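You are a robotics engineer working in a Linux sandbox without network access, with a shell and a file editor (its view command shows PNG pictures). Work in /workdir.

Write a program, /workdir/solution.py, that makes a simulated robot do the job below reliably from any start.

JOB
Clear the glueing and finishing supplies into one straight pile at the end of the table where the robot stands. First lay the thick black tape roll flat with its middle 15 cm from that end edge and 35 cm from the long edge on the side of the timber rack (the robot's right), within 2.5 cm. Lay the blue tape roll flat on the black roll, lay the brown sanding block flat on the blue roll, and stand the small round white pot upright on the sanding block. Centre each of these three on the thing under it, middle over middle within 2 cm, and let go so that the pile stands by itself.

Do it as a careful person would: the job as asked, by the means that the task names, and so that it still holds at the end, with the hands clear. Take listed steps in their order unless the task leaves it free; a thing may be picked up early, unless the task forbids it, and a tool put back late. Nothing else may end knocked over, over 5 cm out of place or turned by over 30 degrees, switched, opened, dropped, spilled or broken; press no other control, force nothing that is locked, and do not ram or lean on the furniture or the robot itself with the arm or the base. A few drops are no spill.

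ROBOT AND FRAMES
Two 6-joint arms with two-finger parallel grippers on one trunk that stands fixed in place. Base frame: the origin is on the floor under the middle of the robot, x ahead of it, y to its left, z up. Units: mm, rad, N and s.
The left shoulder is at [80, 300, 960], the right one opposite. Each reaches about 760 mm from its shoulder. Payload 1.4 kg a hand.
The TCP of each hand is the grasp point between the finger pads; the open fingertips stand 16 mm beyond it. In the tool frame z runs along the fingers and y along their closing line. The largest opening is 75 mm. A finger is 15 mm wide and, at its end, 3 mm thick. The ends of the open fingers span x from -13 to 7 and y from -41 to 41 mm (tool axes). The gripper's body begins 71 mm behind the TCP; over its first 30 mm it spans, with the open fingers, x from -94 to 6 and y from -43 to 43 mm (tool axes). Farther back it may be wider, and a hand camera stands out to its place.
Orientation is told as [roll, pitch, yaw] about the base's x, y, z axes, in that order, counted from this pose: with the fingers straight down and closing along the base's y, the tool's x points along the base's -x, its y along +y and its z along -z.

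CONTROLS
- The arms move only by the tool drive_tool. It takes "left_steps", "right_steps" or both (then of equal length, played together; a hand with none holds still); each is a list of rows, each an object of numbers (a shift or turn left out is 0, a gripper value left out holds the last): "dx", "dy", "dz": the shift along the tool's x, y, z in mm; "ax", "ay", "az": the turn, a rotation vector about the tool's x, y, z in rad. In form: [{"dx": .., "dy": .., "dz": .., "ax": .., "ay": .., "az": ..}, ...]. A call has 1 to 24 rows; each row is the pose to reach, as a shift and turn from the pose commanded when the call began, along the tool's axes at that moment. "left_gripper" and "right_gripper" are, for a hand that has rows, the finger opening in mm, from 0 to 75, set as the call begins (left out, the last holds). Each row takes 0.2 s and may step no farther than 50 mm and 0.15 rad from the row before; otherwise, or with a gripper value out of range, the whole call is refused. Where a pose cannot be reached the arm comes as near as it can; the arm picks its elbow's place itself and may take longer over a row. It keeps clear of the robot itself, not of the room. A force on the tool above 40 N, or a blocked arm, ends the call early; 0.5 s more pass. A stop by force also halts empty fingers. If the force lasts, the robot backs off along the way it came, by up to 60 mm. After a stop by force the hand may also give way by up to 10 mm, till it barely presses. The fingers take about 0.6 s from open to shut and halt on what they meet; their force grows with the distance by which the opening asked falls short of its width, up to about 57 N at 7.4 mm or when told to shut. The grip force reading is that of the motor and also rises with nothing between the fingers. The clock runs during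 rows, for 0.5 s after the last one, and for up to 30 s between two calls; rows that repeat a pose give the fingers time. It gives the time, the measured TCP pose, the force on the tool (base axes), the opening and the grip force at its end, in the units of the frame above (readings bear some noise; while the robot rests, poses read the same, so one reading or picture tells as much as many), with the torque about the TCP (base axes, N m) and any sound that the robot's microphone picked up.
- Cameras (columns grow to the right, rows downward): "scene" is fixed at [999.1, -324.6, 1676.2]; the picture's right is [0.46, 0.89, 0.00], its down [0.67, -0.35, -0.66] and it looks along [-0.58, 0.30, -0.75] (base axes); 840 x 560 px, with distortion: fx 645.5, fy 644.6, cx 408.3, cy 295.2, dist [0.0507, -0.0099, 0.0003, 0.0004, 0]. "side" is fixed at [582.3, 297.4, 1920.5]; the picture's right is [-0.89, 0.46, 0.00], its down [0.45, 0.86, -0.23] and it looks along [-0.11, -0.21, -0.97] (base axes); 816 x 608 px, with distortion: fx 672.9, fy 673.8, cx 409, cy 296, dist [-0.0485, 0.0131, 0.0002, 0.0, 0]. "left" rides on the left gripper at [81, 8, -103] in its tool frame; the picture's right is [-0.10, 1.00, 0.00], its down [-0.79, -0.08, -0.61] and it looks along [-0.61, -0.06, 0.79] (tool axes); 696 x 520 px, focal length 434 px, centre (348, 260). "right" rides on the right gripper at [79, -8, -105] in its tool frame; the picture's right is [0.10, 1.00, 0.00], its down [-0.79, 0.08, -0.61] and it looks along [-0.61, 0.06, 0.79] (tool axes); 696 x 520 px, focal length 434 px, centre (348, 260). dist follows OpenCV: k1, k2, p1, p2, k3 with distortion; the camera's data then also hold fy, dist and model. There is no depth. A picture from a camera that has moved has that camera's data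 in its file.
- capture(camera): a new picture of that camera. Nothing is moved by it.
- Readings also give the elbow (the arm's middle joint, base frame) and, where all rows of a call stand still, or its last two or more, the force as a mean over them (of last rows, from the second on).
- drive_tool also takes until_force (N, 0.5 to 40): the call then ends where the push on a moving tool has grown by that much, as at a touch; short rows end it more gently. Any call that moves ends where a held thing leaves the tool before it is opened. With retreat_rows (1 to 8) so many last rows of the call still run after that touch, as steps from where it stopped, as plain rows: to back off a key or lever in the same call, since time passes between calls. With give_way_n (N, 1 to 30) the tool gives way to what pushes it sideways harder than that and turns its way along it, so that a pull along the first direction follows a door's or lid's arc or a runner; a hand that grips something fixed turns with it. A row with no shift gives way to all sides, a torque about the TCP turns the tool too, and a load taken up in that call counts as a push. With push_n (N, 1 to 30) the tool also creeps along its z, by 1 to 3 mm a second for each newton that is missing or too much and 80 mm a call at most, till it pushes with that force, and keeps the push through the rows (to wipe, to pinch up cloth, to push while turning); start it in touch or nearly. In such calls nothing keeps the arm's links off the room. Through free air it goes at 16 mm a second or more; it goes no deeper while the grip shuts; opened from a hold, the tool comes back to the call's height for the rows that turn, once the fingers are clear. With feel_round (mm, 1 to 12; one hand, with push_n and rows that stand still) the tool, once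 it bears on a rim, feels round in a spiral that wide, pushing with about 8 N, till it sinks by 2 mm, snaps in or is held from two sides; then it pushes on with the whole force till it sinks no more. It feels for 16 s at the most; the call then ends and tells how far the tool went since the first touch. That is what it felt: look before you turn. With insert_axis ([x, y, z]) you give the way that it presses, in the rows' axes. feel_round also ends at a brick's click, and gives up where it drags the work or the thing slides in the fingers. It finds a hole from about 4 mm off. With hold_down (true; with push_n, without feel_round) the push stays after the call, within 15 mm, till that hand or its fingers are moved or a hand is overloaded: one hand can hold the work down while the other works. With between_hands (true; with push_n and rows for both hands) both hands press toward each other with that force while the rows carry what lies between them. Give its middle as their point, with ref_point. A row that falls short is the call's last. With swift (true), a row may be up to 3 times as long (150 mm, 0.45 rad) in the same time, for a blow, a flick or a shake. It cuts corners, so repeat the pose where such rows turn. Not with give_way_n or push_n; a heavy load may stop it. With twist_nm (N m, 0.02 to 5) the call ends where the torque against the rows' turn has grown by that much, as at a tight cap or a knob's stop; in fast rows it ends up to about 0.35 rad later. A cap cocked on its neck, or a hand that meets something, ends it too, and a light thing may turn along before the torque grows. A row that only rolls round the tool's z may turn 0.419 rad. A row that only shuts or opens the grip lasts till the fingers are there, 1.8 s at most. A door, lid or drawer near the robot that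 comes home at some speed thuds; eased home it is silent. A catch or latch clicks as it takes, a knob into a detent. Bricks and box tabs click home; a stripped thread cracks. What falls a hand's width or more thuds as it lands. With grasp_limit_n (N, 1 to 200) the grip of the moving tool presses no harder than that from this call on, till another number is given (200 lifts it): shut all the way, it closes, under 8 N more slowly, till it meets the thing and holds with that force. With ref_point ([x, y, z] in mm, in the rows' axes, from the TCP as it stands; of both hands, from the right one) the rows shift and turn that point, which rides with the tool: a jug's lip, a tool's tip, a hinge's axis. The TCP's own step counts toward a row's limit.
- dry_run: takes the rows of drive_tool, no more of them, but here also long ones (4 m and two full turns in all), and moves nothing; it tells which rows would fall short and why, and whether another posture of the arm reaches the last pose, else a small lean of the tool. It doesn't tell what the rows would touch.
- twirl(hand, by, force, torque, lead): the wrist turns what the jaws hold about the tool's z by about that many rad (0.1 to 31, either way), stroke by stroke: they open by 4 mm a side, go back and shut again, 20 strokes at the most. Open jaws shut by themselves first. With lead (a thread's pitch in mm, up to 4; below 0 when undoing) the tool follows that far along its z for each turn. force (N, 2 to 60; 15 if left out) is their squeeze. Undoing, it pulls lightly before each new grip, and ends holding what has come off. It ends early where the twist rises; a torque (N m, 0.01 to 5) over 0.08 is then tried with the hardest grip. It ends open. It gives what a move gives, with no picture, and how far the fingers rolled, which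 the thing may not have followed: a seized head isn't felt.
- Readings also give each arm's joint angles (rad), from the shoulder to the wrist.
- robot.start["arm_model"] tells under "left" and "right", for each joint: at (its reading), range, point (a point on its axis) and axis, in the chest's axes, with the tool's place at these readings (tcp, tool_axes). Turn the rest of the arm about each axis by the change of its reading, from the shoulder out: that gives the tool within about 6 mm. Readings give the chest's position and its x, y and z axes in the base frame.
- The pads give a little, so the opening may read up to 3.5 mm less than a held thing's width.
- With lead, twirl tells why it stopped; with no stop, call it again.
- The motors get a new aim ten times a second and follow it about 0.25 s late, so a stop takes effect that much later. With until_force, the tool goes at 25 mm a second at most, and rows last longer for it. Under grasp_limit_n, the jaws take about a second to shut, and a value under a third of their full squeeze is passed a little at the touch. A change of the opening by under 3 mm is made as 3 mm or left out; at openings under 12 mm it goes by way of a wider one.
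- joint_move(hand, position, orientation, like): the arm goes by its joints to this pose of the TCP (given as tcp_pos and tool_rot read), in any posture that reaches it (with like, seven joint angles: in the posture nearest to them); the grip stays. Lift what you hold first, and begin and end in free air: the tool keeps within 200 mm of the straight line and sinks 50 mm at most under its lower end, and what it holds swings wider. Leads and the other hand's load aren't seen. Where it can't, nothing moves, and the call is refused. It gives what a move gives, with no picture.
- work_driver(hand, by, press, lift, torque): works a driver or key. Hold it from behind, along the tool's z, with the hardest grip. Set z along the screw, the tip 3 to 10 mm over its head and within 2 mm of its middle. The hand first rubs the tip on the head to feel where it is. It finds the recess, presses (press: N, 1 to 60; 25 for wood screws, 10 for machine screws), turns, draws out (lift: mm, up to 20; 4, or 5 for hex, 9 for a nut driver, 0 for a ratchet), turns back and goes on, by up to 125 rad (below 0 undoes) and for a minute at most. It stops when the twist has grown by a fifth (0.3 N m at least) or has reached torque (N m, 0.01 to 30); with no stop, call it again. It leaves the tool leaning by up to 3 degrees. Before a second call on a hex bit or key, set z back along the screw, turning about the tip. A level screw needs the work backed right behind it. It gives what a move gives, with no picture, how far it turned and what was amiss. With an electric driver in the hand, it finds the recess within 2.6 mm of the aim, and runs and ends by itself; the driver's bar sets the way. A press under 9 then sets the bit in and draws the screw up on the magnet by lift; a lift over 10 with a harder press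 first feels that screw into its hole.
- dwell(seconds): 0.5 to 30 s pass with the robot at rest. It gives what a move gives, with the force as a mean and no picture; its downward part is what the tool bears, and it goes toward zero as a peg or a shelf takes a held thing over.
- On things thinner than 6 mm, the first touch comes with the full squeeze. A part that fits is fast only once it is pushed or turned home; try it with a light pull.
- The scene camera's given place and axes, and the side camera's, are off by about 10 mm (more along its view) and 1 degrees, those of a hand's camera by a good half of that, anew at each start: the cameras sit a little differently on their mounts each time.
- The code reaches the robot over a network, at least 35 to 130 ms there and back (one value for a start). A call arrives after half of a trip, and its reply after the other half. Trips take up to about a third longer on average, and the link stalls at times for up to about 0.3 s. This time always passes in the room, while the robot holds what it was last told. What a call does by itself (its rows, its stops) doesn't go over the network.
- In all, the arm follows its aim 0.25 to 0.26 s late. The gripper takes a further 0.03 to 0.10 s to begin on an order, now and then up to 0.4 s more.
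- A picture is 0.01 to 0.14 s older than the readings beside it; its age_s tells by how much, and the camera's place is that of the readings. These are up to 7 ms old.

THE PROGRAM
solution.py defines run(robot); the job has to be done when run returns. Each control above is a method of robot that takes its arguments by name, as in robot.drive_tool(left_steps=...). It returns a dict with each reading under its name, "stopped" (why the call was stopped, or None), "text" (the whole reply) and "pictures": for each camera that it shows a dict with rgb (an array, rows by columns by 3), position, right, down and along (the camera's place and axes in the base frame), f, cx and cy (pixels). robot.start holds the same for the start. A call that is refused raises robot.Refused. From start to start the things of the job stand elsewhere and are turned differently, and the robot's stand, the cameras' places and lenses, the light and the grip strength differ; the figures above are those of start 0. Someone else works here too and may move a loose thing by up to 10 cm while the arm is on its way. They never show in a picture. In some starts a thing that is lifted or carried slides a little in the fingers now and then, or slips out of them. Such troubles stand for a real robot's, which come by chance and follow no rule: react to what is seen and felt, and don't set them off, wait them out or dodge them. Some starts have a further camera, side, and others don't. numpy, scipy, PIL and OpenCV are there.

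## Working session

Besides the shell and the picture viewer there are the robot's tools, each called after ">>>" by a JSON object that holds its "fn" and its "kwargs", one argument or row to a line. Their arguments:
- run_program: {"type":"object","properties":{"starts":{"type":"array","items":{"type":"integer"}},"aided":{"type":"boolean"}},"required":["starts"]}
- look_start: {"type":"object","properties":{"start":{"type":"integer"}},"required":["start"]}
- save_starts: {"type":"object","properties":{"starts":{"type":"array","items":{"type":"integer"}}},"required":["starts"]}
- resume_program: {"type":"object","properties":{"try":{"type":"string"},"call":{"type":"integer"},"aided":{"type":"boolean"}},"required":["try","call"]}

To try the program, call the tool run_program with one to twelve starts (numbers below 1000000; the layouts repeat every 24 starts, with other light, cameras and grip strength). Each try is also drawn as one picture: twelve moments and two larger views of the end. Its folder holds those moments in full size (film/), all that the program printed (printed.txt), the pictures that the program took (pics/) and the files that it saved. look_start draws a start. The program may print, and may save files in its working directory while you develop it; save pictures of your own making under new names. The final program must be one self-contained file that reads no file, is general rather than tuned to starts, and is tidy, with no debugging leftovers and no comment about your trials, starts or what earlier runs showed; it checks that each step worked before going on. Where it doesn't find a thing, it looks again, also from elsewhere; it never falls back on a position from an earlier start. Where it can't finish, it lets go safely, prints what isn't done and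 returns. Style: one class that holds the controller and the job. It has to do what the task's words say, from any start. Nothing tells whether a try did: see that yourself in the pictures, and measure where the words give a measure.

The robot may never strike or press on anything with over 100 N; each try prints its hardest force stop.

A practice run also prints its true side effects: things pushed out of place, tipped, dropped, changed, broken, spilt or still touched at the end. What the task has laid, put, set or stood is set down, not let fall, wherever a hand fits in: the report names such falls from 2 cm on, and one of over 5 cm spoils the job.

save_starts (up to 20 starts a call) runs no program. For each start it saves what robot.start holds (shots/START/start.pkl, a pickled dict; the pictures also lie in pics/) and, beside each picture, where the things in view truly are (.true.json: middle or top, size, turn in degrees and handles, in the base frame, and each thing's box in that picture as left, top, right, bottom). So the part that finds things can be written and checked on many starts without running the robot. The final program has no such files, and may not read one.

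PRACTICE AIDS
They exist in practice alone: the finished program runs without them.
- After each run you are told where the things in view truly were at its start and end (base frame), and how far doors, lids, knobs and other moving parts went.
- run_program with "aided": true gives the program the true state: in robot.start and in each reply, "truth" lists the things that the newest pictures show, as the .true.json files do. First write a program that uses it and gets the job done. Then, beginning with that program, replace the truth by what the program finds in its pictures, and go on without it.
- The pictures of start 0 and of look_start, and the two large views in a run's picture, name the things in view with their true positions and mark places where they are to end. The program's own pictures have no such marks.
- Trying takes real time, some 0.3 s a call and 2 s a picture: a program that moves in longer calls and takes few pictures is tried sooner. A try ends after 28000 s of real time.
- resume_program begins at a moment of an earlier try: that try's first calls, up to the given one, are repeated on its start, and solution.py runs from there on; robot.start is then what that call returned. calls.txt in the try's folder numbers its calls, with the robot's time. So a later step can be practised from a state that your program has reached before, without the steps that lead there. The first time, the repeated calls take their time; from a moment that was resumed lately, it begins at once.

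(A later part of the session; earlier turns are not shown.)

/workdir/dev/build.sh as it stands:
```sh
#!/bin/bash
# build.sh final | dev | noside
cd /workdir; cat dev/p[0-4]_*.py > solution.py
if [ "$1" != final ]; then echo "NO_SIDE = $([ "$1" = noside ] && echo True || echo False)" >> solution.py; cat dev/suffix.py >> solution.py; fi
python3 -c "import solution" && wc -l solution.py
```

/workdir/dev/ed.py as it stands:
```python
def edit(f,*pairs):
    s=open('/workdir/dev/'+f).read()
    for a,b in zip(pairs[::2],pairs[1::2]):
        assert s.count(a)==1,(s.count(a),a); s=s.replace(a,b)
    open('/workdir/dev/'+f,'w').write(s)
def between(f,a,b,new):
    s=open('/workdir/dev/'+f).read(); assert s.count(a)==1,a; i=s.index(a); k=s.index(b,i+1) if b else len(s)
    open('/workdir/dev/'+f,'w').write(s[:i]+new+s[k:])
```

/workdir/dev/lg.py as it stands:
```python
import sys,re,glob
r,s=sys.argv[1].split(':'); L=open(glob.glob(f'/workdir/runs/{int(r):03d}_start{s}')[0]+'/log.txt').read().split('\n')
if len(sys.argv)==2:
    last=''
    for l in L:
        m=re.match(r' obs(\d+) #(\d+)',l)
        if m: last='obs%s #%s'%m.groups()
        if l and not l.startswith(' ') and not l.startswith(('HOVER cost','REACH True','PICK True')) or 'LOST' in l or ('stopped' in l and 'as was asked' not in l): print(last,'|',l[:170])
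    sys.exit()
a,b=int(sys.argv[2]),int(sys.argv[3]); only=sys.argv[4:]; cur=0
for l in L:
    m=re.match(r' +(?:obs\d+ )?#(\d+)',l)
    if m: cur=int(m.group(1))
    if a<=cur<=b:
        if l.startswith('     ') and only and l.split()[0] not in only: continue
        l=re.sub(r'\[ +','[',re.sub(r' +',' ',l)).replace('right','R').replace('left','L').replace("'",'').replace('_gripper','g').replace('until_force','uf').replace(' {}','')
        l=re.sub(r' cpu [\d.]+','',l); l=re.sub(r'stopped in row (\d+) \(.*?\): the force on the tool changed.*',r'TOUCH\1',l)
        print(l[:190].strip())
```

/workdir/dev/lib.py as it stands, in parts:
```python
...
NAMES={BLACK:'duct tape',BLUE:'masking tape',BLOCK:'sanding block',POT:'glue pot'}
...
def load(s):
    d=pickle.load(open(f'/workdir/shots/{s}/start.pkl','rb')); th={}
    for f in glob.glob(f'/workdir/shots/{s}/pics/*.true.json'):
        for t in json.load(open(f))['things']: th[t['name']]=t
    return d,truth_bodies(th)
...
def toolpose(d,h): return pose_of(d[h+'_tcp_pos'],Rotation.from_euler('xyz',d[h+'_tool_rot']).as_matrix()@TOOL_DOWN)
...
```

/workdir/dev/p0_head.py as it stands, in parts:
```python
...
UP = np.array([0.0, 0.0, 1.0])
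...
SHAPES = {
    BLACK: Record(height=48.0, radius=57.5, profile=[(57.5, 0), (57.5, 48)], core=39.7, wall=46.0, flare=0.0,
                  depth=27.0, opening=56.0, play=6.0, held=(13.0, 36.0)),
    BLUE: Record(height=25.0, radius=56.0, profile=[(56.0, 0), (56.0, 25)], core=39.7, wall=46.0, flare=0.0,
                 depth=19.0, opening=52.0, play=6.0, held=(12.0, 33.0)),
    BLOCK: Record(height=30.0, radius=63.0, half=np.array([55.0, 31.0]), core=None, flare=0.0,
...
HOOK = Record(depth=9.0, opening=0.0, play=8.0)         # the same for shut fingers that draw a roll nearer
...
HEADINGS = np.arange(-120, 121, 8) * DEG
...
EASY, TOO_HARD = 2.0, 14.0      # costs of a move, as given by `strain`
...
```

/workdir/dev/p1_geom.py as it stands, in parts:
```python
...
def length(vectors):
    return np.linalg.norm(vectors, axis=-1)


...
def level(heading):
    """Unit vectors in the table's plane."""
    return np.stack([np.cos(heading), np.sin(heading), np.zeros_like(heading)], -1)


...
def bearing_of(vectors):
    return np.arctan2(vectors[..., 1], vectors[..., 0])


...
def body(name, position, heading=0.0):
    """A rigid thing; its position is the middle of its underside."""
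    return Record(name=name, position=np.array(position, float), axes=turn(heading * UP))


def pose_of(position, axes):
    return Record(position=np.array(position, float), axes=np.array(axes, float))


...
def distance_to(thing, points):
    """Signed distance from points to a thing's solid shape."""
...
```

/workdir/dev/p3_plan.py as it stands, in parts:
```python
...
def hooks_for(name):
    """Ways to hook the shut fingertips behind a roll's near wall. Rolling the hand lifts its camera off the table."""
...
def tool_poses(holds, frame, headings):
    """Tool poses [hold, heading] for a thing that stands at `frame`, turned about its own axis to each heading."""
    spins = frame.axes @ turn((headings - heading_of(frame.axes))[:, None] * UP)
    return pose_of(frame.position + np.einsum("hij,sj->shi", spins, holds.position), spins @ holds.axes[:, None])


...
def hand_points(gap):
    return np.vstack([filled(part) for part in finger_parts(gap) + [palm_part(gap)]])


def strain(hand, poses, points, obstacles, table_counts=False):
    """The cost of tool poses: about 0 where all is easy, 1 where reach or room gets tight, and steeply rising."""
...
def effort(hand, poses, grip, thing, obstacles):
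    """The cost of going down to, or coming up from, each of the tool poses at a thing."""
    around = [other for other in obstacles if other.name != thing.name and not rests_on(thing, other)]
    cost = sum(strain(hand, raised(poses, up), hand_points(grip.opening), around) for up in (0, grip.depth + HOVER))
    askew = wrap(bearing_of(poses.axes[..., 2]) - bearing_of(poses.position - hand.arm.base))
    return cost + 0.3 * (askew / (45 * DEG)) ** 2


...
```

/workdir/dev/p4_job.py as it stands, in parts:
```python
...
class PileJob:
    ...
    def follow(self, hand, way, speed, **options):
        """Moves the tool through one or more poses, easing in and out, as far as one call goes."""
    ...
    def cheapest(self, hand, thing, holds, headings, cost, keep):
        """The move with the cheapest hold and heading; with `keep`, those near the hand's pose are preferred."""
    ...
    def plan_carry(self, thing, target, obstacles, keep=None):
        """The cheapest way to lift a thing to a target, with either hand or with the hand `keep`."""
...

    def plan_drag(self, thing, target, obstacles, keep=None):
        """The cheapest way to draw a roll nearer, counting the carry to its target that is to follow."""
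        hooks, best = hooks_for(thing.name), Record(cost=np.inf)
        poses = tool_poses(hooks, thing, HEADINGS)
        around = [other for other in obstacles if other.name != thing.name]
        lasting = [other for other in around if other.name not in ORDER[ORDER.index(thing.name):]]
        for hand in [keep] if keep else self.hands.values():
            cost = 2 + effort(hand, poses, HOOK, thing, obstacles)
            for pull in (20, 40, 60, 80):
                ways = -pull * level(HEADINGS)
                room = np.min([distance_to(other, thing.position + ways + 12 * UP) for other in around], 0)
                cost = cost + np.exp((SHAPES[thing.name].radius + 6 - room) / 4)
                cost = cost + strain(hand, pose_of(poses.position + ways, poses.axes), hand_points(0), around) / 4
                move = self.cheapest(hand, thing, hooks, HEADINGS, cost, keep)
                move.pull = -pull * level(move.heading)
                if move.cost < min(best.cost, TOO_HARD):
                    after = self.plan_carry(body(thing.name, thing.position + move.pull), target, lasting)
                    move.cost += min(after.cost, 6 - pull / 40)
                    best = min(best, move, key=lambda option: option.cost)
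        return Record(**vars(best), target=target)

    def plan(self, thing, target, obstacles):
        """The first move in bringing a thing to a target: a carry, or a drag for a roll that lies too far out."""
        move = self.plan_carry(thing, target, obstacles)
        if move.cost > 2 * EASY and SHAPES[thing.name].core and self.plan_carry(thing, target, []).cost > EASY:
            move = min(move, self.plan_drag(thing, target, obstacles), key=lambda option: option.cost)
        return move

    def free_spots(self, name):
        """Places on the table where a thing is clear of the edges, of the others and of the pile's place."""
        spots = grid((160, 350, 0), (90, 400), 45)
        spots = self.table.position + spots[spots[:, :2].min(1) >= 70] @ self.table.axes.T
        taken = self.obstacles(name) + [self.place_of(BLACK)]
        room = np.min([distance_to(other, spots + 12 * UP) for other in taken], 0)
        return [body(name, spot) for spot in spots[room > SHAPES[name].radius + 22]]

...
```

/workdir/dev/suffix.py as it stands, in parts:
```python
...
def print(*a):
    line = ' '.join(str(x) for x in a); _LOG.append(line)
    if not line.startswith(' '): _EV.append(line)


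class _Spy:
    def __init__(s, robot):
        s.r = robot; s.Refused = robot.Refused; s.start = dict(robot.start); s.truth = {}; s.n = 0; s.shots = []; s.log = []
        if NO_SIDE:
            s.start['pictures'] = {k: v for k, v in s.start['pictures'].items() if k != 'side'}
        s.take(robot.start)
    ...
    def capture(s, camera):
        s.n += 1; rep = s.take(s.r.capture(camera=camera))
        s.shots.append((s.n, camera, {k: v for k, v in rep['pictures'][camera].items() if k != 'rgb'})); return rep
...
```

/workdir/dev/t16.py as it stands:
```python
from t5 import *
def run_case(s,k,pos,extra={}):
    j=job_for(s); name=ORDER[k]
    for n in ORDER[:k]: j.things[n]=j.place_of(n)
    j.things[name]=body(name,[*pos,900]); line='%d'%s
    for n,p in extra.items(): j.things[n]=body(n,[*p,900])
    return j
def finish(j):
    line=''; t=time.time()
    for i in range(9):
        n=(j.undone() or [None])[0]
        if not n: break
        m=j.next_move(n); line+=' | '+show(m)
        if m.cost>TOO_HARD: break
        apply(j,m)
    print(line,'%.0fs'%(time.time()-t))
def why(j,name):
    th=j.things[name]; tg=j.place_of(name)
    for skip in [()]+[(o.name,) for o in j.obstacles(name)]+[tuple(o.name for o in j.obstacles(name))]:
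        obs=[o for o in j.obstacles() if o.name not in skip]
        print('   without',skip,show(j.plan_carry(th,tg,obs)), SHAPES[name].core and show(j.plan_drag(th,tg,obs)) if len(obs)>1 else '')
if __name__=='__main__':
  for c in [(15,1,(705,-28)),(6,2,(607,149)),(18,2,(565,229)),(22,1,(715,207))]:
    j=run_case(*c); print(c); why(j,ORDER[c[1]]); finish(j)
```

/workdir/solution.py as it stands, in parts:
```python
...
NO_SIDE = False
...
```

```bash
cd /workdir/dev && cat > /tmp/e.py <<'EOF'
import sys; sys.path.insert(0,'/workdir/dev')
from ed import *
between('p4_job.py','    def plan_drag(self','    def free_spots(self','''    def plan_drag(self, thing, target, obstacles, keep=None):
        """The cheapest way to draw a roll nearer, counting the carry to its target that is to follow."""
        hooks, best = hooks_for(thing.name), Record(cost=np.inf)
        poses = tool_poses(hooks, thing, HEADINGS)
        around = [other for other in obstacles if other.name != thing.name]
        for hand in [keep] if keep else self.hands.values():
            cost = 2 + effort(hand, poses, HOOK, thing, obstacles)
            for pull in (20, 40, 60, 80):
                ways = -pull * level(HEADINGS)
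                room = np.min([distance_to(other, thing.position + ways + 12 * UP) for other in around], 0)
                cost = cost + np.exp((SHAPES[thing.name].radius + 6 - room) / 4)
                cost = cost + strain(hand, pose_of(poses.position + ways, poses.axes), hand_points(0), around) / 4
                move = self.cheapest(hand, thing, hooks, HEADINGS, cost, keep)
                move.pull = -pull * level(move.heading)
                if move.cost < min(best.cost, TOO_HARD):
                    after = body(thing.name, thing.position + move.pull)
                    move.cost += min(self.plan_carry(after, target, lasting(obstacles, thing)).cost, 6 - pull / 40)
                    best = min(best, move, key=lambda option: option.cost)
        return Record(**vars(best), target=target)

    def plan(self, thing, target, obstacles):
        """The first move in bringing a thing to a target: a carry, or a drag for a roll that lies out of reach."""
        move = self.plan_carry(thing, target, obstacles)
        if (SHAPES[thing.name].core and move.cost > 2 * EASY
                and self.plan_carry(thing, target, lasting(obstacles, thing)).cost > 2 * EASY):
            move = min(move, self.plan_drag(thing, target, obstacles), key=lambda option: option.cost)
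        return move

''')
open('p3_plan.py','a').write('''

def lasting(obstacles, thing):
    """The obstacles that may not be moved out of a thing's way."""
    return [other for other in obstacles if other.name not in ORDER[ORDER.index(thing.name):]]
''')
EOF
python3 /tmp/e.py && OMP_NUM_THREADS=1 python3 - <<'EOF'
from t16 import *
for c in [(15,1,(705,-28)),(22,1,(715,207))]:
    j=run_case(*c); finish(j)
EOF
./build.sh dev; python3 lg.py 008:15 | head -40; grep -n "" /workdir/runs/008_start15/calls.txt | sed -n 1,5p
```

```text
 | sanding l c5.7 p39 h0 [470.  25.] | blue-DRAG80 l c4.1 p60 h-32 [ 550. -110.] | blue l c1.1 p49 h-56 [ 550. -110.] | sanding l c1.1 p49 h-34 [ 550. -110.] | white r c0.2 p39 h-16 [ 550. -110.] 34s
 | blue-DRAG60 l c4.6 p60 h40 [550. -60.] | blue l c1.5 p49 h8 [550. -60.] | sanding l c0.5 p46 h0 [550. -60.] | white r c0.2 p42 h-8 [550. -60.] 6s
1470 solution.py
obs1 #8 | MOVE for black : black right -> [ 555.7 -101.1  900. ] cost 0.3 hold [[  0.  -46.   37.4]] pitch 32 heading -16 cpu 0.2
obs9 #43 | PUT True
obs10 #50 | MOVE for blue : blue left -> [556.3 -99.6 948. ] cost 1.4 hold [[ 0.  46.  21.1]] pitch 49 heading 8 cpu 0.3
obs11 #54 | HOVER None
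obs12 #59 | MOVE for blue : blue right -> [556.2 -99.8 948. ] cost 75.4 hold [[ 0.  46.  20.8]] pitch 52 heading 32 cpu 1.7
obs12 #59 | Traceback (most recent call last):
obs12 #59 | RuntimeError: no safe way to move the blue tape roll
obs12 #59 | Cannot go on: no safe way to move the blue tape roll.
obs12 #59 | Not done: placing the blue tape roll, the sanding block, the white pot.
1:1 3.1 s drive_tool
2:2 6.2 s drive_tool
3:3 6.2 s capture
4:4 6.5 s capture
5:5 9.4 s capture
```

>>> {"fn": "run_program", "kwargs": {
  "starts": [15],
  "aided": true
}}

```text
start 15: the program ran to its end; ended at 196 s after 216 calls; force stops 0; side effects: none; picture: runs/010_start15/film.png
truly, at the start (base frame, mm): duct tape middle [631.0, -291.0, 924.0], turned -66.0 degrees; near table end top [540.0, -10.0, 900.0], turned -90.0 degrees; masking tape middle [638.0, 46.0, 912.0], turned 93.0 degrees; sanding block middle [510.0, 9.0, 915.0], turned 0.0 degrees; glue pot middle [481.0, -319.0, 923.0], turned 164.0 degrees; number 5 battery pack middle [539.0, 246.0, 925.0], turned 80.0 degrees; cordless screwdriver middle [536.0, 229.0, 1039.0], turned 80.0 degrees; cordless screwdriver direction switch middle [533.0, 239.0, 1065.0], slid to 5.0 (shut -5.0, open 5.0); cordless screwdriver clutch ring middle [549.0, 300.0, 1098.0], turned to 270.0 degrees (shut 0.0, open 270.0); cordless screwdriver chuck middle [555.0, 337.0, 1098.0], turned to 0.0 degrees (shut 0.0, open 360.0); cordless screwdriver gear switch middle [538.0, 238.0, 1130.0], slid to 0.0 (shut 0.0, open 11.0)
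truly, at the end (base frame, mm): duct tape middle [553.0, -106.0, 924.0], turned -38.0 degrees; near table end top [540.0, -10.0, 900.0], turned -90.0 degrees; masking tape middle [548.0, -106.0, 960.0], turned 69.0 degrees; sanding block middle [552.0, -105.0, 988.0], turned 24.0 degrees; glue pot middle [552.0, -104.0, 1026.0], turned -157.0 degrees; cordless screwdriver direction switch middle [533.0, 239.0, 1065.0], slid to 5.0 (shut -5.0, open 5.0); cordless screwdriver middle [536.0, 229.0, 1039.0], turned 80.0 degrees; cordless screwdriver gear switch middle [538.0, 238.0, 1130.0], slid to 0.0 (shut 0.0, open 11.0); cordless screwdriver trigger middle [541.0, 255.0, 1046.0], slid to -0.0 (shut 0.0, open 8.0); cordless screwdriver clutch ring middle [549.0, 300.0, 1098.0], turned to 270.0 degrees (shut 0.0, open 270.0); cordless screwdriver chuck middle [555.0, 337.0, 1098.0], turned to 0.0 degrees (shut 0.0, open 360.0); number 5 battery pack middle [539.0, 246.0, 925.0], turned 80.0 degrees
truly, parts that move: cordless screwdriver direction switch slides from -5 (shut) to 5 (open) mm: 5 at the start, 5 to 5 on the way, 5 at the end; cordless screwdriver clutch ring turns from 0 (shut) to 270 (open) degrees: 270 at the start, 270 to 270 on the way, 270 at the end; cordless screwdriver chuck turns from 0 (shut) to 360 (open) degrees: 0 at the start, 0 to 0 on the way, 0 at the end; cordless screwdriver gear switch slides from 0 (shut) to 11 (open) mm: 0 at the start, 0 to 0 on the way, 0 at the end; cordless screwdriver trigger slides from 0 (shut) to 8 (open) mm: -0 at the start, -0 to -0 on the way, -0 at the end
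black right c0.3; blue left c1.4; block right c0.7; pot right c0.2; pot right c0.2; The pile stands.
```

```bash
cd /workdir/dev && python3 lg.py 010:15 | tail -12; sed -n 52,60p /workdir/runs/008_start15/calls.txt
```

```text
obs1 #8 | MOVE for black : black right -> [ 555.7 -101.1  900. ] cost 0.3 hold [[  0.  -46.   37.4]] pitch 32 heading -16 cpu 0.2
obs10 #47 | PUT True
obs11 #54 | MOVE for blue : blue left -> [558.6 -99.1 948. ] cost 1.4 hold [[ 0.  46.  21.1]] pitch 49 heading 8 cpu 0.2
obs19 #88 | PUT True
obs20 #95 | MOVE for block : block right -> [553.7 -99.4 973. ] cost 0.7 hold [[-12.    0.   22.4]] pitch 46 heading 1 cpu 0.1
obs28 #129 | PUT True
obs29 #136 | MOVE for pot : pot right -> [ 557.6  -98.  1003. ] cost 0.2 hold [[ 0.  38.  40.1]] pitch 39 heading 8 cpu 0.2
obs38 #173 | PUT True
obs39 #180 | MOVE for pot : pot right -> [ 557.7  -97.9 1003. ] cost 0.2 hold [[  0.  -38.   39.9]] pitch 41 heading 8 cpu 0.1
obs46 #209 | PUT True
obs47 #216 | The pile stands.
52 60.6 s capture
53 60.9 s capture
54 61.1 s capture
55 67.6 s drive_tool
56 67.7 s capture
57 67.8 s capture
58 68.0 s capture
59 68.2 s capture
```

>>> {"fn": "resume_program", "kwargs": {
  "try": "008_start15",
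  "call": 55,
  "aided": true
}}

```text
start 15: the program ran to its end; ended at 69 s after 1 calls; force stops 0; side effects: none; picture: runs/011_start15/film.png
truly, at the start (base frame, mm): duct tape middle [631.0, -291.0, 924.0], turned -66.0 degrees; near table end top [540.0, -10.0, 900.0], turned -90.0 degrees; masking tape middle [638.0, 46.0, 912.0], turned 93.0 degrees; sanding block middle [510.0, 9.0, 915.0], turned 0.0 degrees; glue pot middle [481.0, -319.0, 923.0], turned 164.0 degrees; number 5 battery pack middle [539.0, 246.0, 925.0], turned 80.0 degrees; cordless screwdriver middle [536.0, 229.0, 1039.0], turned 80.0 degrees; cordless screwdriver direction switch middle [533.0, 239.0, 1065.0], slid to 5.0 (shut -5.0, open 5.0); cordless screwdriver clutch ring middle [549.0, 300.0, 1098.0], turned to 270.0 degrees (shut 0.0, open 270.0); cordless screwdriver chuck middle [555.0, 337.0, 1098.0], turned to 0.0 degrees (shut 0.0, open 360.0); cordless screwdriver gear switch middle [538.0, 238.0, 1130.0], slid to 0.0 (shut 0.0, open 11.0)
truly, at the end (base frame, mm): duct tape middle [550.0, -106.0, 924.0], turned -37.0 degrees; near table end top [540.0, -10.0, 900.0], turned -90.0 degrees; masking tape middle [705.0, -28.0, 912.0], turned 87.0 degrees; sanding block middle [510.0, 9.0, 915.0], turned 0.0 degrees; glue pot middle [481.0, -319.0, 923.0], turned 164.0 degrees; cordless screwdriver direction switch middle [533.0, 239.0, 1065.0], slid to 5.0 (shut -5.0, open 5.0); cordless screwdriver middle [536.0, 229.0, 1039.0], turned 80.0 degrees; cordless screwdriver gear switch middle [538.0, 238.0, 1130.0], slid to 0.0 (shut 0.0, open 11.0); cordless screwdriver clutch ring middle [549.0, 300.0, 1098.0], turned to 270.0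 degrees (shut 0.0, open 270.0); cordless screwdriver chuck middle [555.0, 337.0, 1098.0], turned to 0.0 degrees (shut 0.0, open 360.0); number 5 battery pack middle [539.0, 246.0, 925.0], turned 80.0 degrees
truly, parts that move: cordless screwdriver direction switch slides from -5 (shut) to 5 (open) mm: 5 at the start, 5 to 5 on the way, 5 at the end; cordless screwdriver clutch ring turns from 0 (shut) to 270 (open) degrees: 270 at the start, 270 to 270 on the way, 270 at the end; cordless screwdriver chuck turns from 0 (shut) to 360 (open) degrees: 0 at the start, 0 to 0 on the way, 0 at the end; cordless screwdriver gear switch slides from 0 (shut) to 11 (open) mm: 0 at the start, 0 to 0 on the way, 0 at the end
Traceback (most recent call last):
  File "solution.py", line 1454, in build
    try: super().build()
         ~~~~~~~~~~~~~^^
  File "solution.py", line 1348, in build
    self.prepare()
    ~~~~~~~~~~~~^^
  File "solution.py", line 1339, in prepare
    given = self.calibrate(hand, self.robot.start["pictures"][hand.name])
                                 ~~~~~~~~~~~~~~~~~~~~~~~~~~~~^^^^^^^^^^^
KeyError: 'right'
; Cannot go on: 'right'.; Not done: placing the black tape roll, the blue tape roll, the sanding block, the white pot.
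```

```bash
cd /workdir/dev && python3 lg.py 010:15 33 40 pot block | cut -c1-220
```

```text
obs7 #35 r lean[-3.5 4.5 2.3] shift[7.6 4.9 -13.4]
block [514.9 15.2 915. ] tilt 0.0 ERR[4.9 6.2 -0. ] truetilt 0 ri 0.00/0.00 sc 0.95/1.00 si 0.75/1.00
pot [488.2 -313. 922.5] tilt 0.0 ERR[7.2 6. -0.5] truetilt 0 ri 0.00/0.00 sc 0.00/0.00 si 0.67/0.04
#36 R n=12 d=98 -> [550.1 -155.3 969.3] F[6.1 1.1 -1.1] gap 22.5 55N t=40
obs8 #39 r lean[-4.5 3.9 2.2] shift[8.8 1.8 -14.1]
block [514.9 15.2 915. ] tilt 0.0 ERR[4.9 6.2 -0. ] truetilt 0 ri 0.00/0.00 sc 0.96/1.00 si 0.78/1.00
pot [488.2 -313. 922.5] tilt 0.0 ERR[7.2 6. -0.5] truetilt 0 ri 0.00/0.00 sc 1.00/0.17 si 1.00/0.21
#40 R n=4 d=16 -> [555.4 -147.1 966. ] F[-4.5 -2.4 -2.5] gap 22.5 55N t=42
```

```bash
cd /workdir/dev && python3 lg.py 010:15 150 182 pot block | cut -c1-220
```

```text
#150 R n=6 d=34 -> [464.5 -280.2 968.4] F[1.6 -1. -2.6] gap 4.2 55N t=143
PICK True
obs33 #153 r lean[-1.5 3.7 1.1] shift[7. 2.8 -10.5]
block [557.6 -97.9 988. ] tilt 0.0 ERR[5.6 7.1 -0. ] truetilt 0 ri 0.93/0.34 sc 0.93/1.00 si 0.93/1.00
pot [477.7 -313.3 941.2] tilt 1.9 ERR[5.7 5.7 1.2] truetilt 2 inhand[11.7 -34.4 16.9] ri 0.98/0.69 sc 1.00/0.42 si 0.00/0.00
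#154 R n=23 d=179 -> [537.2 -150.1 1074.4] F[-9.5 -4.7 -7.6] gap 4.2 54N t=150
obs34 #157 r lean[-2.8 3.9 1.3] shift[9.7 1.4 -9.5]
block [557.5 -97.9 988. ] tilt 0.0 ERR[5.5 7.1 -0. ] truetilt 0 ri 0.82/0.69 sc 0.95/1.00 si 0.94/0.82
pot [562.3 -181.7 1049.1] tilt 1.0 ERR[5.3 8.3 2.1] truetilt 2 inhand[11.3 -33.9 17.3] ri 1.00/0.69 sc 1.00/0.49 si 0.00/0.00
#158 R n=11 d=82 -> [520.5 -68.6 1071.6] F[-5.6 -3.5 -5.5] gap 4.2 55N t=154
obs35 #161 r lean[-3.2 4.2 1.2] shift[11.6 -1.8 -9.4]
block [557.6 -97.6 988. ] tilt 0.0 ERR[5.6 7.4 0. ] truetilt 0 ri 0.70/0.12 sc 0.88/0.62 si 0.00/0.00
pot [548.4 -103.1 1046.6] tilt 0.6 ERR[5.4 6.9 1.6] truetilt 2 inhand[11.3 -33.9 17.3] ri 1.00/0.69 sc 1.00/0.48 si 0.00/0.00
#162 R n=4 d=17 -> [527.1 -64.6 1057.4] F[-7.9 -5.8 -5.6] gap 4.2 55N t=155
obs36 #165 r lean[-2.9 4.6 1.1] shift[11. -1.6 -9.4]
block [557.6 -97.5 988. ] tilt 0.0 ERR[5.6 7.5 0. ] truetilt 0 ri 0.43/0.09 sc 0.83/0.59 si 0.00/0.00
pot [553.8 -98.9 1031.9] tilt 1.2 ERR[5.8 6.1 1.9] truetilt 1 inhand[11.3 -33.9 17.3] ri 1.00/0.69 sc 1.00/0.45 si 0.00/0.00
#166 R n=2 d=4 -> [532.7 -60.6 1055.1] F[-3.4 -2. -1.8] gap 4.2 56N t=157
obs37 #169 r lean[-2.9 4.8 1.1] shift[11.1 -2.1 -10.1]
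block [557.6 -97.3 988. ] tilt 0.0 ERR[5.6 7.7 -0. ] truetilt 0 ri 0.43/0.09 sc 0.88/0.50 si 1.00/0.04
pot [559.7 -95.3 1028.8] tilt 0.4 ERR[4.7 6.7 1.8] truetilt 2 inhand[11.3 -33.9 17.3] ri 1.00/0.69 sc 0.97/0.46 si 0.00/0.00
#170 R n=4 d=8 {uf: 12} -> [532.5 -62.7 1054.8] F[-5.1 -2. -2.8] gap 4.2 55N t=159 TOUCH3
obs38 #173 r lean[-2.7 5. 1. ] shift[10.7 -0.9 -9.9]
block [557.6 -97.3 988. ] tilt 0.0 ERR[5.6 7.7 0. ] truetilt 0 ri 0.25/0.10 sc 0.87/0.57 si 1.00/0.01
pot [559.1 -96.1 1028.6] tilt 0.7 ERR[5.1 5.9 1.6] truetilt 2 inhand[11.3 -33.9 17.3] ri 1.00/0.69 sc 1.00/0.44 si 0.00/0.00
PUT True
#174 R n=6 d=0 {Rg: 38.0} -> [533.7 -61.6 1052.9] F[3.5 3.2 1.9] gap 38.1 0N t=162
#175 R n=9 d=58 -> [510.8 -68.5 1109.9] F[-9. -6.4 -8.5] gap 38.1 0N t=164
#176 R n=12 d=277 {Rg: 75.0} -> [326. -270.1 1096.7] F[1. 0.1 0.5] gap 75.0 0N t=167
obs39 #180 r lean[-2.3 3.9 0.1] shift[3.1 6.8 -2.3] l lean[3.2 -0.1 -1.2] shift[-1.3 8. 3.3]
block [557.7 -97.9 988. ] tilt 0.0 ERR[5.7 7.1 -0. ] truetilt 0 sc 0.83/0.68 si 0.93/0.54 ri 1.00/0.23 le 0.75/0.55
pot [569.9 -87.7 1025.5] tilt 0.0 ERR[5.9 5.3 -0.5] truetilt 0 sc 1.00/1.00 si 0.99/1.00 ri 0.58/0.29 le 0.83/0.51
MOVE for pot : pot R -> [557.7 -97.9 1003. ] cost 0.2 hold [[0. -38. 39.9]] pitch 41 heading 8
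#181 R n=12 d=261 {Rg: 38.0} -> [546.3 -139.3 1090.2] F[-7. -2.7 -5.4] gap 38.1 0N t=172
```

```bash
cd /workdir/dev && cat > t17.py <<'EOF'
import pickle,glob,sys,re
from lib import *
np.set_printoptions(precision=1,suppress=True)
res={n:[] for n in ORDER}
for f in sorted(glob.glob('/workdir/runs/0*/dump.pkl')):
    if f.split('/')[3][:3]<sys.argv[1]: continue
    D=pickle.load(open(f,'rb'))['dumps']
    for a,b in zip(D,D[1:]):
        for h in a['state']['hands'].values():
            if h.load and not b['state']['hands'][h.name].load and h.load.name in b['state']['things']:
                n=h.load.name
                if NAMES[n] in a['truth']:
                    d=np.array(b['truth'][NAMES[n]]['centre'])-a['truth'][NAMES[n]]['centre']
                    res[n].append((f.split('/')[3],h.name[0],d,h.load.position@h.load.axes*-1,a['truth'][NAMES[n]].get('tilt')))
for n in ORDER:
    print(n,len(res[n]),'median',np.median([length(r[2][:2]) for r in res[n]]))
    for r in res[n]:
        if length(r[2])>3.5: print('   ',*r)
EOF
python3 t17.py 006
```

```text
black tape roll 28 median 1.7071067811865475
    006_start8 r [-36. -22.  -3.] [  9.9 -45.7  35.1] 3
    006_start8 r [-2.  1. -3.] [-12.   44.9  34.1] 3
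    007_start11 r [12.  9. -4.] [ -3.3 -47.8   9.3] 2
    007_start3 r [ -3.  -9. -13.] [-18.   39.8  37.4] 13
    007_start4 r [ 9. -2. -6.] [-21.1  42.2  29.5] 7
    007_start9 r [ 3.  1. -6.] [-17.3  42.1  34. ] 6
    008_start16 r [ 0.  2. -4.] [ 12.4 -45.4  34.6] 4
    008_start18 r [-5.  0. -4.] [ 11.9 -45.3  34.1] 4
    008_start20 r [-7. -3. -6.] [  4.5 -47.5  39.2] 6
    008_start21 r [ 0.  0. -4.] [-20.5  42.3  37.8] 1
    008_start22 r [-3.  3. -4.] [ -0.1 -47.8  40.2] 4
    008_start4 r [ 2. -1. -4.] [-23.6  38.6  35.7] 0
blue tape roll 27 median 0.0
    007_start2 l [ 0.  0. -4.] [-7.8 46.1 24.1] 4
    008_start14 l [-2.  2. -4.] [-16.3 -43.3  22.5] 3
    008_start16 l [ 0.  0. -7.] [ -7.2 -46.3  31.2] 7
sanding block 28 median 1.0
    006_start1 l [ 2.  0. -5.] [-20.1  -0.4  26.5] 5
    007_start12 r [-2.  0. -3.] [ 0.8  0.2 20.8] 3
    007_start9 l [ 0.  0. -9.] [-22.7  -0.4  21.3] 1
    010_start15 r [-2. -1. -4.] [-10.4   0.   25.9] 4
white pot 27 median 0.0
    007_start9 r [ 0. -2. -5.] [-3.9 37.2 38.9] 10
    010_start15 r [10.  9. -1.] [-6.3 35.8 38.4] 2
```

```bash
cd /workdir/dev && python3 - <<'EOF'
import pickle
D=pickle.load(open('/workdir/runs/010_start15/dump.pkl','rb'))
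for i in (37,38,39,40): print(i,{k:v for k,v in D['dumps'][i]['truth']['glue pot'].items() if k in('centre','yaw','tilt','foot_top_z')},{k:v for k,v in D['dumps'][i]['truth']['sanding block'].items() if k in('centre','yaw','tilt')})
for n,a,r in D['log']:
    if 170<=n<=176: print(n,r['right_tcp_pos'],r['right_tool_rot'],r['right_joint angles'],[ (round(x['dx']),round(x['dy']),round(x['dz'])) for x in a['right_steps']])
EOF
ls /workdir/runs/010_start15/pics | sed -n 1,400p | grep -E "^1(7|8)" | head -20
```

```text
37 {'centre': [555.0, -102.0, 1027.0], 'yaw': -173.0, 'tilt': 2, 'foot_top_z': [1002.0, 1052.0]} {'centre': [552.0, -105.0, 988.0], 'yaw': 24.0, 'tilt': 0}
38 {'centre': [554.0, -102.0, 1027.0], 'yaw': -173.0, 'tilt': 2, 'foot_top_z': [1003.0, 1052.0]} {'centre': [552.0, -105.0, 988.0], 'yaw': 24.0, 'tilt': 0}
39 {'centre': [564.0, -93.0, 1026.0], 'yaw': -154.0, 'tilt': 0, 'foot_top_z': [1003.0, 1048.0]} {'centre': [552.0, -105.0, 988.0], 'yaw': 24.0, 'tilt': 0}
40 {'centre': [564.0, -93.0, 1026.0], 'yaw': -154.0, 'tilt': 0, 'foot_top_z': [1003.0, 1048.0]} {'centre': [552.0, -105.0, 988.0], 'yaw': 24.0, 'tilt': 0}
170 [532.5, -62.7, 1054.8] [-0.153, -0.742, 0.489] [0.518, 0.56, 0.0, 0.941, 0.904, 1.744, 0.023] [(1, 0, 1), (4, 0, 2), (6, 0, 3), (7, 0, 4)]
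174 [533.7, -61.6, 1052.9] [-0.154, -0.745, 0.489] [0.518, 0.56, 0.0, 0.951, 0.888, 1.745, 0.023] [(0, 0, 0), (0, 0, 0), (0, 0, 0), (0, 0, 0), (0, 0, 0), (0, 0, 0)]
175 [510.8, -68.5, 1109.9] [-0.157, -0.758, 0.496] [0.531, 0.553, 0.0, 0.723, 1.114, 1.752, 0.026] [(-3, 0, -3), (-6, -1, -7), (-9, -2, -13), (-11, -2, -21), (-14, -2, -30), (-16, -2, -38), (-18, -3, -45), (-19, -3, -50), (-20, -3, -54)]
176 [326.0, -270.1, 1096.7] [0.009, -0.471, 0.18] [0.096, -0.185, 0.0, 1.538, 1.319, 1.524, -0.075] [(10, -6, -7), (21, -12, -16), (36, -21, -28), (54, -32, -42), (76, -44, -59), (100, -58, -77), (123, -72, -95), (145, -84, -112), (163, -95, -126), (178, -104, -138), (190, -110, -146), (199, -116, -154)]
171_right.json
171_right.png
172_scene.json
172_scene.png
173_side.json
173_side.png
175_right.json
175_right.png
176_scene.json
176_scene.png
177_side.json
177_side.png
179_right.json
179_right.png
180_scene.json
180_scene.png
181_side.json
181_side.png
183_right.json
183_right.png
```

```bash
cd /workdir/dev && python3 - <<'EOF'
from ed import *
edit('suffix.py',"""        if NO_SIDE:
""","""        if 'right' not in s.start['pictures']:
            s.start['pictures'] = {c: robot.capture(camera=c)['pictures'][c] for c in ('scene', 'side', 'right', 'left')}
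        if NO_SIDE:
""")
EOF
./build.sh dev
```

```text
1472 solution.py
```

>>> {"fn": "resume_program", "kwargs": {
  "try": "008_start15",
  "call": 55,
  "aided": true
}}

```text
start 15: the program ran to its end; ended at 341 s after 228 calls; force stops 0; side effects: none; picture: runs/012_start15/film.png
truly, at the start (base frame, mm): duct tape middle [631.0, -291.0, 924.0], turned -66.0 degrees; near table end top [540.0, -10.0, 900.0], turned -90.0 degrees; masking tape middle [638.0, 46.0, 912.0], turned 93.0 degrees; sanding block middle [510.0, 9.0, 915.0], turned 0.0 degrees; glue pot middle [481.0, -319.0, 923.0], turned 164.0 degrees; number 5 battery pack middle [539.0, 246.0, 925.0], turned 80.0 degrees; cordless screwdriver middle [536.0, 229.0, 1039.0], turned 80.0 degrees; cordless screwdriver direction switch middle [533.0, 239.0, 1065.0], slid to 5.0 (shut -5.0, open 5.0); cordless screwdriver clutch ring middle [549.0, 300.0, 1098.0], turned to 270.0 degrees (shut 0.0, open 270.0); cordless screwdriver chuck middle [555.0, 337.0, 1098.0], turned to 0.0 degrees (shut 0.0, open 360.0); cordless screwdriver gear switch middle [538.0, 238.0, 1130.0], slid to 0.0 (shut 0.0, open 11.0)
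truly, at the end (base frame, mm): duct tape middle [550.0, -106.0, 924.0], turned -37.0 degrees; near table end top [540.0, -10.0, 900.0], turned -90.0 degrees; masking tape middle [548.0, -105.0, 960.0], turned 89.0 degrees; sanding block middle [548.0, -105.0, 988.0], turned 24.0 degrees; glue pot middle [550.0, -99.0, 1026.0], turned -177.0 degrees; cordless screwdriver direction switch middle [533.0, 239.0, 1065.0], slid to 5.0 (shut -5.0, open 5.0); cordless screwdriver middle [536.0, 229.0, 1039.0], turned 80.0 degrees; cordless screwdriver gear switch middle [538.0, 238.0, 1130.0], slid to 0.0 (shut 0.0, open 11.0); cordless screwdriver trigger middle [541.0, 255.0, 1046.0], slid to -0.0 (shut 0.0, open 8.0); cordless screwdriver clutch ring middle [549.0, 300.0, 1098.0], turned to 270.0 degrees (shut 0.0, open 270.0); cordless screwdriver chuck middle [555.0, 337.0, 1098.0], turned to 0.0 degrees (shut 0.0, open 360.0); number 5 battery pack middle [539.0, 246.0, 925.0], turned 80.0 degrees
truly, parts that move: cordless screwdriver direction switch slides from -5 (shut) to 5 (open) mm: 5 at the start, 5 to 5 on the way, 5 at the end; cordless screwdriver clutch ring turns from 0 (shut) to 270 (open) degrees: 270 at the start, 270 to 270 on the way, 270 at the end; cordless screwdriver chuck turns from 0 (shut) to 360 (open) degrees: 0 at the start, 0 to 0 on the way, 0 at the end; cordless screwdriver gear switch slides from 0 (shut) to 11 (open) mm: 0 at the start, 0 to 0 on the way, 0 at the end; cordless screwdriver trigger slides from 0 (shut) to 8 (open) mm: -0 at the start, -0 to -0 on the way, -0 at the end
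block left c5.6; REACH False; block left c5.7; blue-drag left c4.4; blue left c1.4; block right c0.4; pot right c0.2; The pile stands.
```

```bash
cd /workdir/dev && python3 lg.py 012:15; python3 lg.py 012:15 8 36 block | cut -c1-200
```

```text
obs1 #8 | MOVE for blue : block left -> [472.   32.5 900. ] cost 5.6 hold [[-12.    0.   23.1]] pitch 39 heading 0 cpu 26.9
obs5 #24 | REACH False
obs6 #32 | MOVE for blue : block left -> [472.   32.5 900. ] cost 5.7 hold [[ 0.   0.  23.1]] pitch 39 heading 1 cpu 24.3
obs15 #70 | PUT True
obs16 #77 | MOVE for blue : blue-drag left -> [ 553.8 -100.2  948. ] cost 4.4 hold [[-29.8  -0.   30. ]] pitch 57 heading -32 cpu 4.9
obs20 #98 | MOVE for blue : blue left -> [ 553.7 -100.2  948. ] cost 1.4 hold [[  0.  -46.   21.1]] pitch 49 heading -56 cpu 0.4
obs27 #128 | PUT True
obs28 #135 | MOVE for block : block right -> [551.8 -98.8 973. ] cost 0.4 hold [[ 0.   0.  23.2]] pitch 36 heading 1 cpu 0.2
obs37 #173 | PUT True
obs38 #180 | MOVE for pot : pot right -> [ 551.7  -99.  1003. ] cost 0.2 hold [[  0.  -38.   40.1]] pitch 39 heading -16 cpu 0.1
obs47 #217 | PUT True
obs48 #224 | The pile stands.
obs1 #8 r lean[-1.7 3.2 0.9] shift[1.1 1.1 -3.6] l lean[2.6 -0.4 -1.2] shift[-3.5 5.1 -1. ]
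block [512.4 14.6 915. ] tilt 0.0 ERR[2.4 5.6 -0. ] truetilt 0 sc 1.00/1.00 si 0.96/1.00 ri 1.00/0.79 le 1.00/0.75
table (array([405.8, -453. , 900. ]), np.float64(0.4)) [400. -460. 900.] drill (array([541.7, 248.5, 900. ]), 79) [539.0, 246.0, 925.0]
MOVE for blue : block L -> [472. 32.5 900. ] cost 5.6 hold [[-12. 0. 23.1]] pitch 39 heading 0
#9 L n=14 d=329 {Lg: 75.0} -> [479.1 13.8 965.4] F[-6.2 4.7 -2.4] gap 75.0 0N t=107
obs2 #12 l lean[3.5 -1. -0.9] shift[-0.9 8.2 -0.2]
block [511.7 15. 915. ] tilt 0.0 ERR[1.7 6. -0. ] truetilt 0 le 0.83/0.96 sc 1.00/0.75 si 0.00/0.00
HOVER cost 0.5 pitch 39 heading 0
#13 L n=3 d=12 {Lg: 75.0} -> [483.3 7.8 957.9] F[-4.2 3.7 -0.8] gap 75.0 0N t=111
obs3 #16 l lean[3.5 -1. -0.9] shift[-0.9 8.3 -0.6]
block [511.6 15.1 915. ] tilt 0.0 ERR[1.6 6.1 0. ] truetilt 0 le 0.82/1.00 sc 1.00/0.70 si 0.00/0.00
#17 L n=6 d=38 {uf: 18, Lg: 75.0} -> [506.3 -1. 947.3] F[-4.3 2.8 4.9] gap 75.0 0N t=114
obs4 #20 l lean[3.5 -1.2 -1.1] shift[-1.8 6.4 0.1]
block [525.5 12.1 915. ] tilt 0.0 ERR[1.5 6.1 0. ] truetilt 0 le 0.81/0.99 sc 1.00/0.66 si 0.00/0.00
#21 L n=5 d=27 {uf: 18, Lg: 75.0} -> [524.8 -1.1 944.9] F[-7. 3.1 7.4] gap 75.0 0N t=117
obs5 #24 l lean[3.4 -1.4 -0.9] shift[-2.3 6.5 1.5]
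block [543.6 12.1 915. ] tilt 0.0 ERR[0.6 6.1 0. ] truetilt 0 le 0.80/0.99 sc 1.00/0.74 si 0.00/0.00
REACH False
#25 L n=6 d=0 {Lg: 75.0} -> [525.1 -1. 945.1] F[-5.2 2.7 7.3] gap 75.0 0N t=120
#26 L n=9 d=60 -> [495. 11.5 946. ] F[0.1 0.4 -3.8] gap 75.0 0N t=122
#27 L n=8 d=51 -> [469.2 8. 988. ] F[0.9 0.4 -0.8] gap 75.0 0N t=124
#28 L n=13 d=310 {Lg: 75.0} -> [329.6 266.3 1090.6] F[-1.9 -0.2 -4.4] gap 75.0 0N t=128
obs6 #32 r lean[-1.7 3. 1. ] shift[1. 0.9 -5.2] l lean[3.3 0.1 -1.7] shift[-4.5 8.8 7.7]
block [536. 21.4 915. ] tilt 0.0 ERR[2. 5.4 -0. ] truetilt 0 sc 1.00/1.00 si 0.97/1.00 ri 1.00/0.69 le 0.87/0.69
MOVE for blue : block L -> [472. 32.5 900. ] cost 5.7 hold [[0. 0. 23.1]] pitch 39 heading 1
#33 L n=15 d=342 {Lg: 75.0} -> [516. 11.2 970.4] F[-7.3 6.8 -3.4] gap 75.0 0N t=158
obs7 #36 l lean[3.6 -0.8 -0.8] shift[-1.2 7.7 -0.4]
block [535.4 21.8 915. ] tilt 0.0 ERR[1.4 5.8 0. ] truetilt 0 le 0.94/0.61 sc 0.95/0.81 si 0.00/0.00
HOVER cost 0.6 pitch 42 heading 1
```

View /workdir/runs/012_start15/film.png

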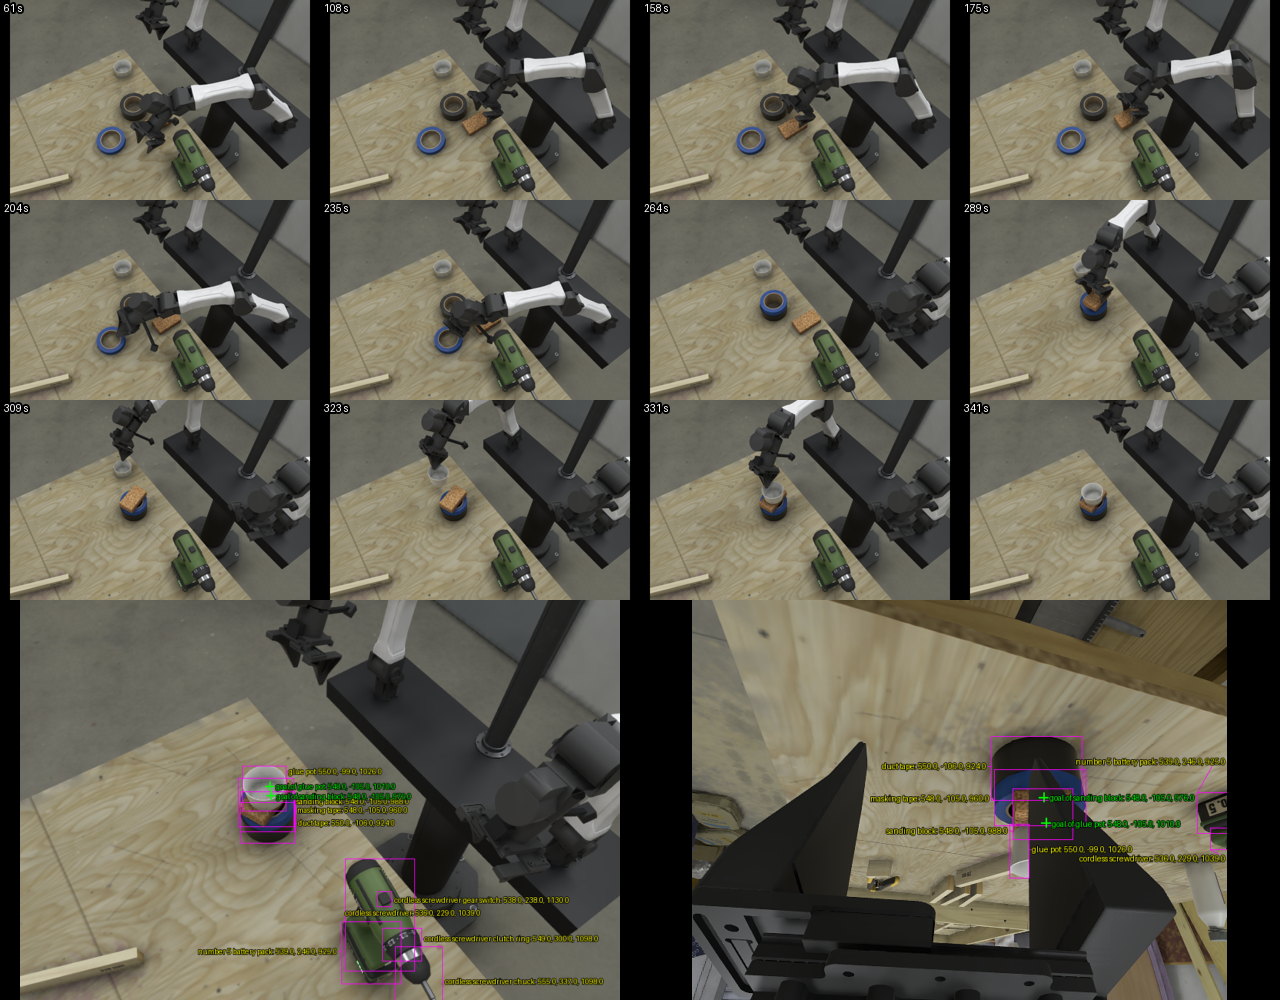

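```bash
cd /workdir/dev && cat > t18.py <<'EOF'
import pickle,glob,sys,re
from lib import *
np.set_printoptions(precision=1,suppress=True)
rows=[]
for f in sorted(glob.glob('/workdir/runs/0*/dump.pkl')):
    if f.split('/')[3][:3]<sys.argv[1]: continue
    D=pickle.load(open(f,'rb')); last={}; prevq={}; sgn={}
    for n,a,r in D['log']:
        h='left' if 'left_steps' in a else 'right'
        if h in last:
            p=toolpose(last[h],h); q=toolpose(r,h); e=a[h+'_steps'][-1]
            want=p.axes@[e['dx'],e['dy'],e['dz']]; got=q.position-p.position
            base=np.array([60,300 if h=='left' else -300,0]); rad=level(bearing_of(p.position-base)); tan=np.cross(UP,rad)
            dq=np.array(r[h+'_joint angles'])-last[h][h+'_joint angles']
            if a.get('until_force')==18:
                rows.append((f.split('/')[3],n,h,a[h+'_gripper'],(got-want)@p.axes[:,1],want@tan,got@tan,sgn.get(h,0),want@rad,got@rad,want[2],got[2],bool(r['stopped'])))
            if abs(dq[0])>0.002: sgn[h]=np.sign(dq[0])
        last[h]=r
for g in (56,52,75,38):
    R=[r for r in rows if r[3]==g and r[10]<-18]
    print(g,len(R),'lat rms %.1f'%np.sqrt(np.mean([r[4]**2 for r in R])))
    for r in R:
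        if abs(r[4])>4.5 or g==75: print('   %s #%d %s lat %.1f tan want %.1f got %.1f prev %+d | rad %.1f %.1f | z %.1f %.1f %s'%(r[0],r[1],r[2][0],*r[4:]))
EOF
python3 t18.py 007
```

```text
56 26 lat rms 1.7
52 27 lat rms 1.4
75 29 lat rms 3.2
   007_start10 #98 l lat -0.5 tan want 8.6 got 7.2 prev +1 | rad 12.3 10.7 | z -35.9 -37.2 False
   007_start11 #94 l lat -1.3 tan want 6.9 got 6.2 prev +1 | rad 18.1 20.1 | z -32.7 -30.3 False
   007_start12 #118 r lat 0.4 tan want -12.0 got -9.2 prev +1 | rad 13.7 11.9 | z -37.8 -41.0 False
   007_start13 #103 l lat -1.8 tan want 3.6 got 1.4 prev +1 | rad 15.0 14.0 | z -35.4 -38.2 False
   007_start2 #106 l lat -0.6 tan want 2.9 got 2.0 prev +1 | rad 18.3 16.7 | z -33.4 -36.3 False
   007_start3 #153 l lat -2.1 tan want 10.5 got 10.0 prev -1 | rad 16.4 20.8 | z -33.2 -27.0 False
   007_start4 #118 l lat -0.6 tan want 3.0 got 2.3 prev -1 | rad 16.9 16.6 | z -33.5 -34.1 False
   007_start5 #109 l lat -1.9 tan want 6.2 got 3.3 prev +1 | rad 16.9 14.4 | z -32.0 -35.7 False
   007_start9 #102 l lat -2.3 tan want 4.3 got 1.9 prev +1 | rad 18.7 17.8 | z -30.7 -31.5 False
   007_start9 #181 l lat -1.7 tan want 4.2 got 2.5 prev +1 | rad 18.4 18.5 | z -32.5 -32.0 False
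   008_start14 #115 l lat -3.0 tan want 8.3 got 7.2 prev -1 | rad 14.5 17.6 | z -33.5 -27.1 False
   008_start16 #139 l lat -2.4 tan want 7.4 got 5.3 prev +1 | rad 12.7 13.9 | z -27.7 -16.6 False
   008_start17 #67 l lat -0.7 tan want 10.5 got 9.8 prev -1 | rad 12.8 12.9 | z -34.6 -32.5 False
   008_start17 #156 r lat 3.9 tan want -10.0 got -6.4 prev +1 | rad 15.7 17.3 | z -31.3 -27.7 False
   008_start18 #76 l lat -0.4 tan want 4.3 got 4.7 prev -1 | rad 16.0 18.5 | z -33.0 -29.6 False
   008_start18 #157 l lat -0.4 tan want 8.8 got 7.5 prev -1 | rad 18.7 16.8 | z -33.8 -35.6 False
   008_start19 #104 l lat -3.4 tan want 8.0 got 4.6 prev -1 | rad 14.8 15.5 | z -35.5 -32.3 False
   008_start20 #112 l lat -2.8 tan want 5.9 got 3.0 prev +1 | rad 16.0 16.2 | z -34.7 -33.9 False
   008_start21 #103 l lat -2.1 tan want 8.3 got 6.6 prev +1 | rad 13.1 14.6 | z -36.8 -34.0 False
   008_start21 #132 r lat 2.9 tan want -12.6 got -11.5 prev -1 | rad 12.9 14.0 | z -24.9 -8.8 False
   008_start22 #106 l lat -0.4 tan want 8.9 got 8.3 prev +1 | rad 13.6 13.2 | z -32.8 -31.9 False
   008_start24 #112 l lat 0.5 tan want 5.7 got 6.1 prev -1 | rad 14.8 14.3 | z -36.3 -34.2 False
   008_start4 #99 l lat -0.2 tan want 2.6 got 2.3 prev +1 | rad 17.8 16.4 | z -31.9 -35.1 False
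   008_start6 #108 l lat -2.5 tan want 5.2 got 2.3 prev +1 | rad 16.5 15.9 | z -32.5 -31.8 False
   010_start15 #108 r lat 2.5 tan want -10.5 got -9.0 prev -1 | rad 12.6 14.3 | z -33.8 -30.0 False
   012_start15 #17 l lat -9.1 tan want 8.9 got 5.8 prev +1 | rad 14.7 23.9 | z -34.3 -10.6 False
   012_start15 #21 l lat -9.1 tan want 10.6 got 10.3 prev -1 | rad 3.7 15.4 | z -24.3 -2.4 False
   012_start15 #41 l lat -3.0 tan want 9.4 got 7.2 prev +1 | rad 14.7 15.5 | z -22.2 -7.7 False
   012_start15 #144 r lat 4.6 tan want -11.2 got -7.3 prev -1 | rad 15.2 17.4 | z -35.1 -32.4 False
38 24 lat rms 1.0
```

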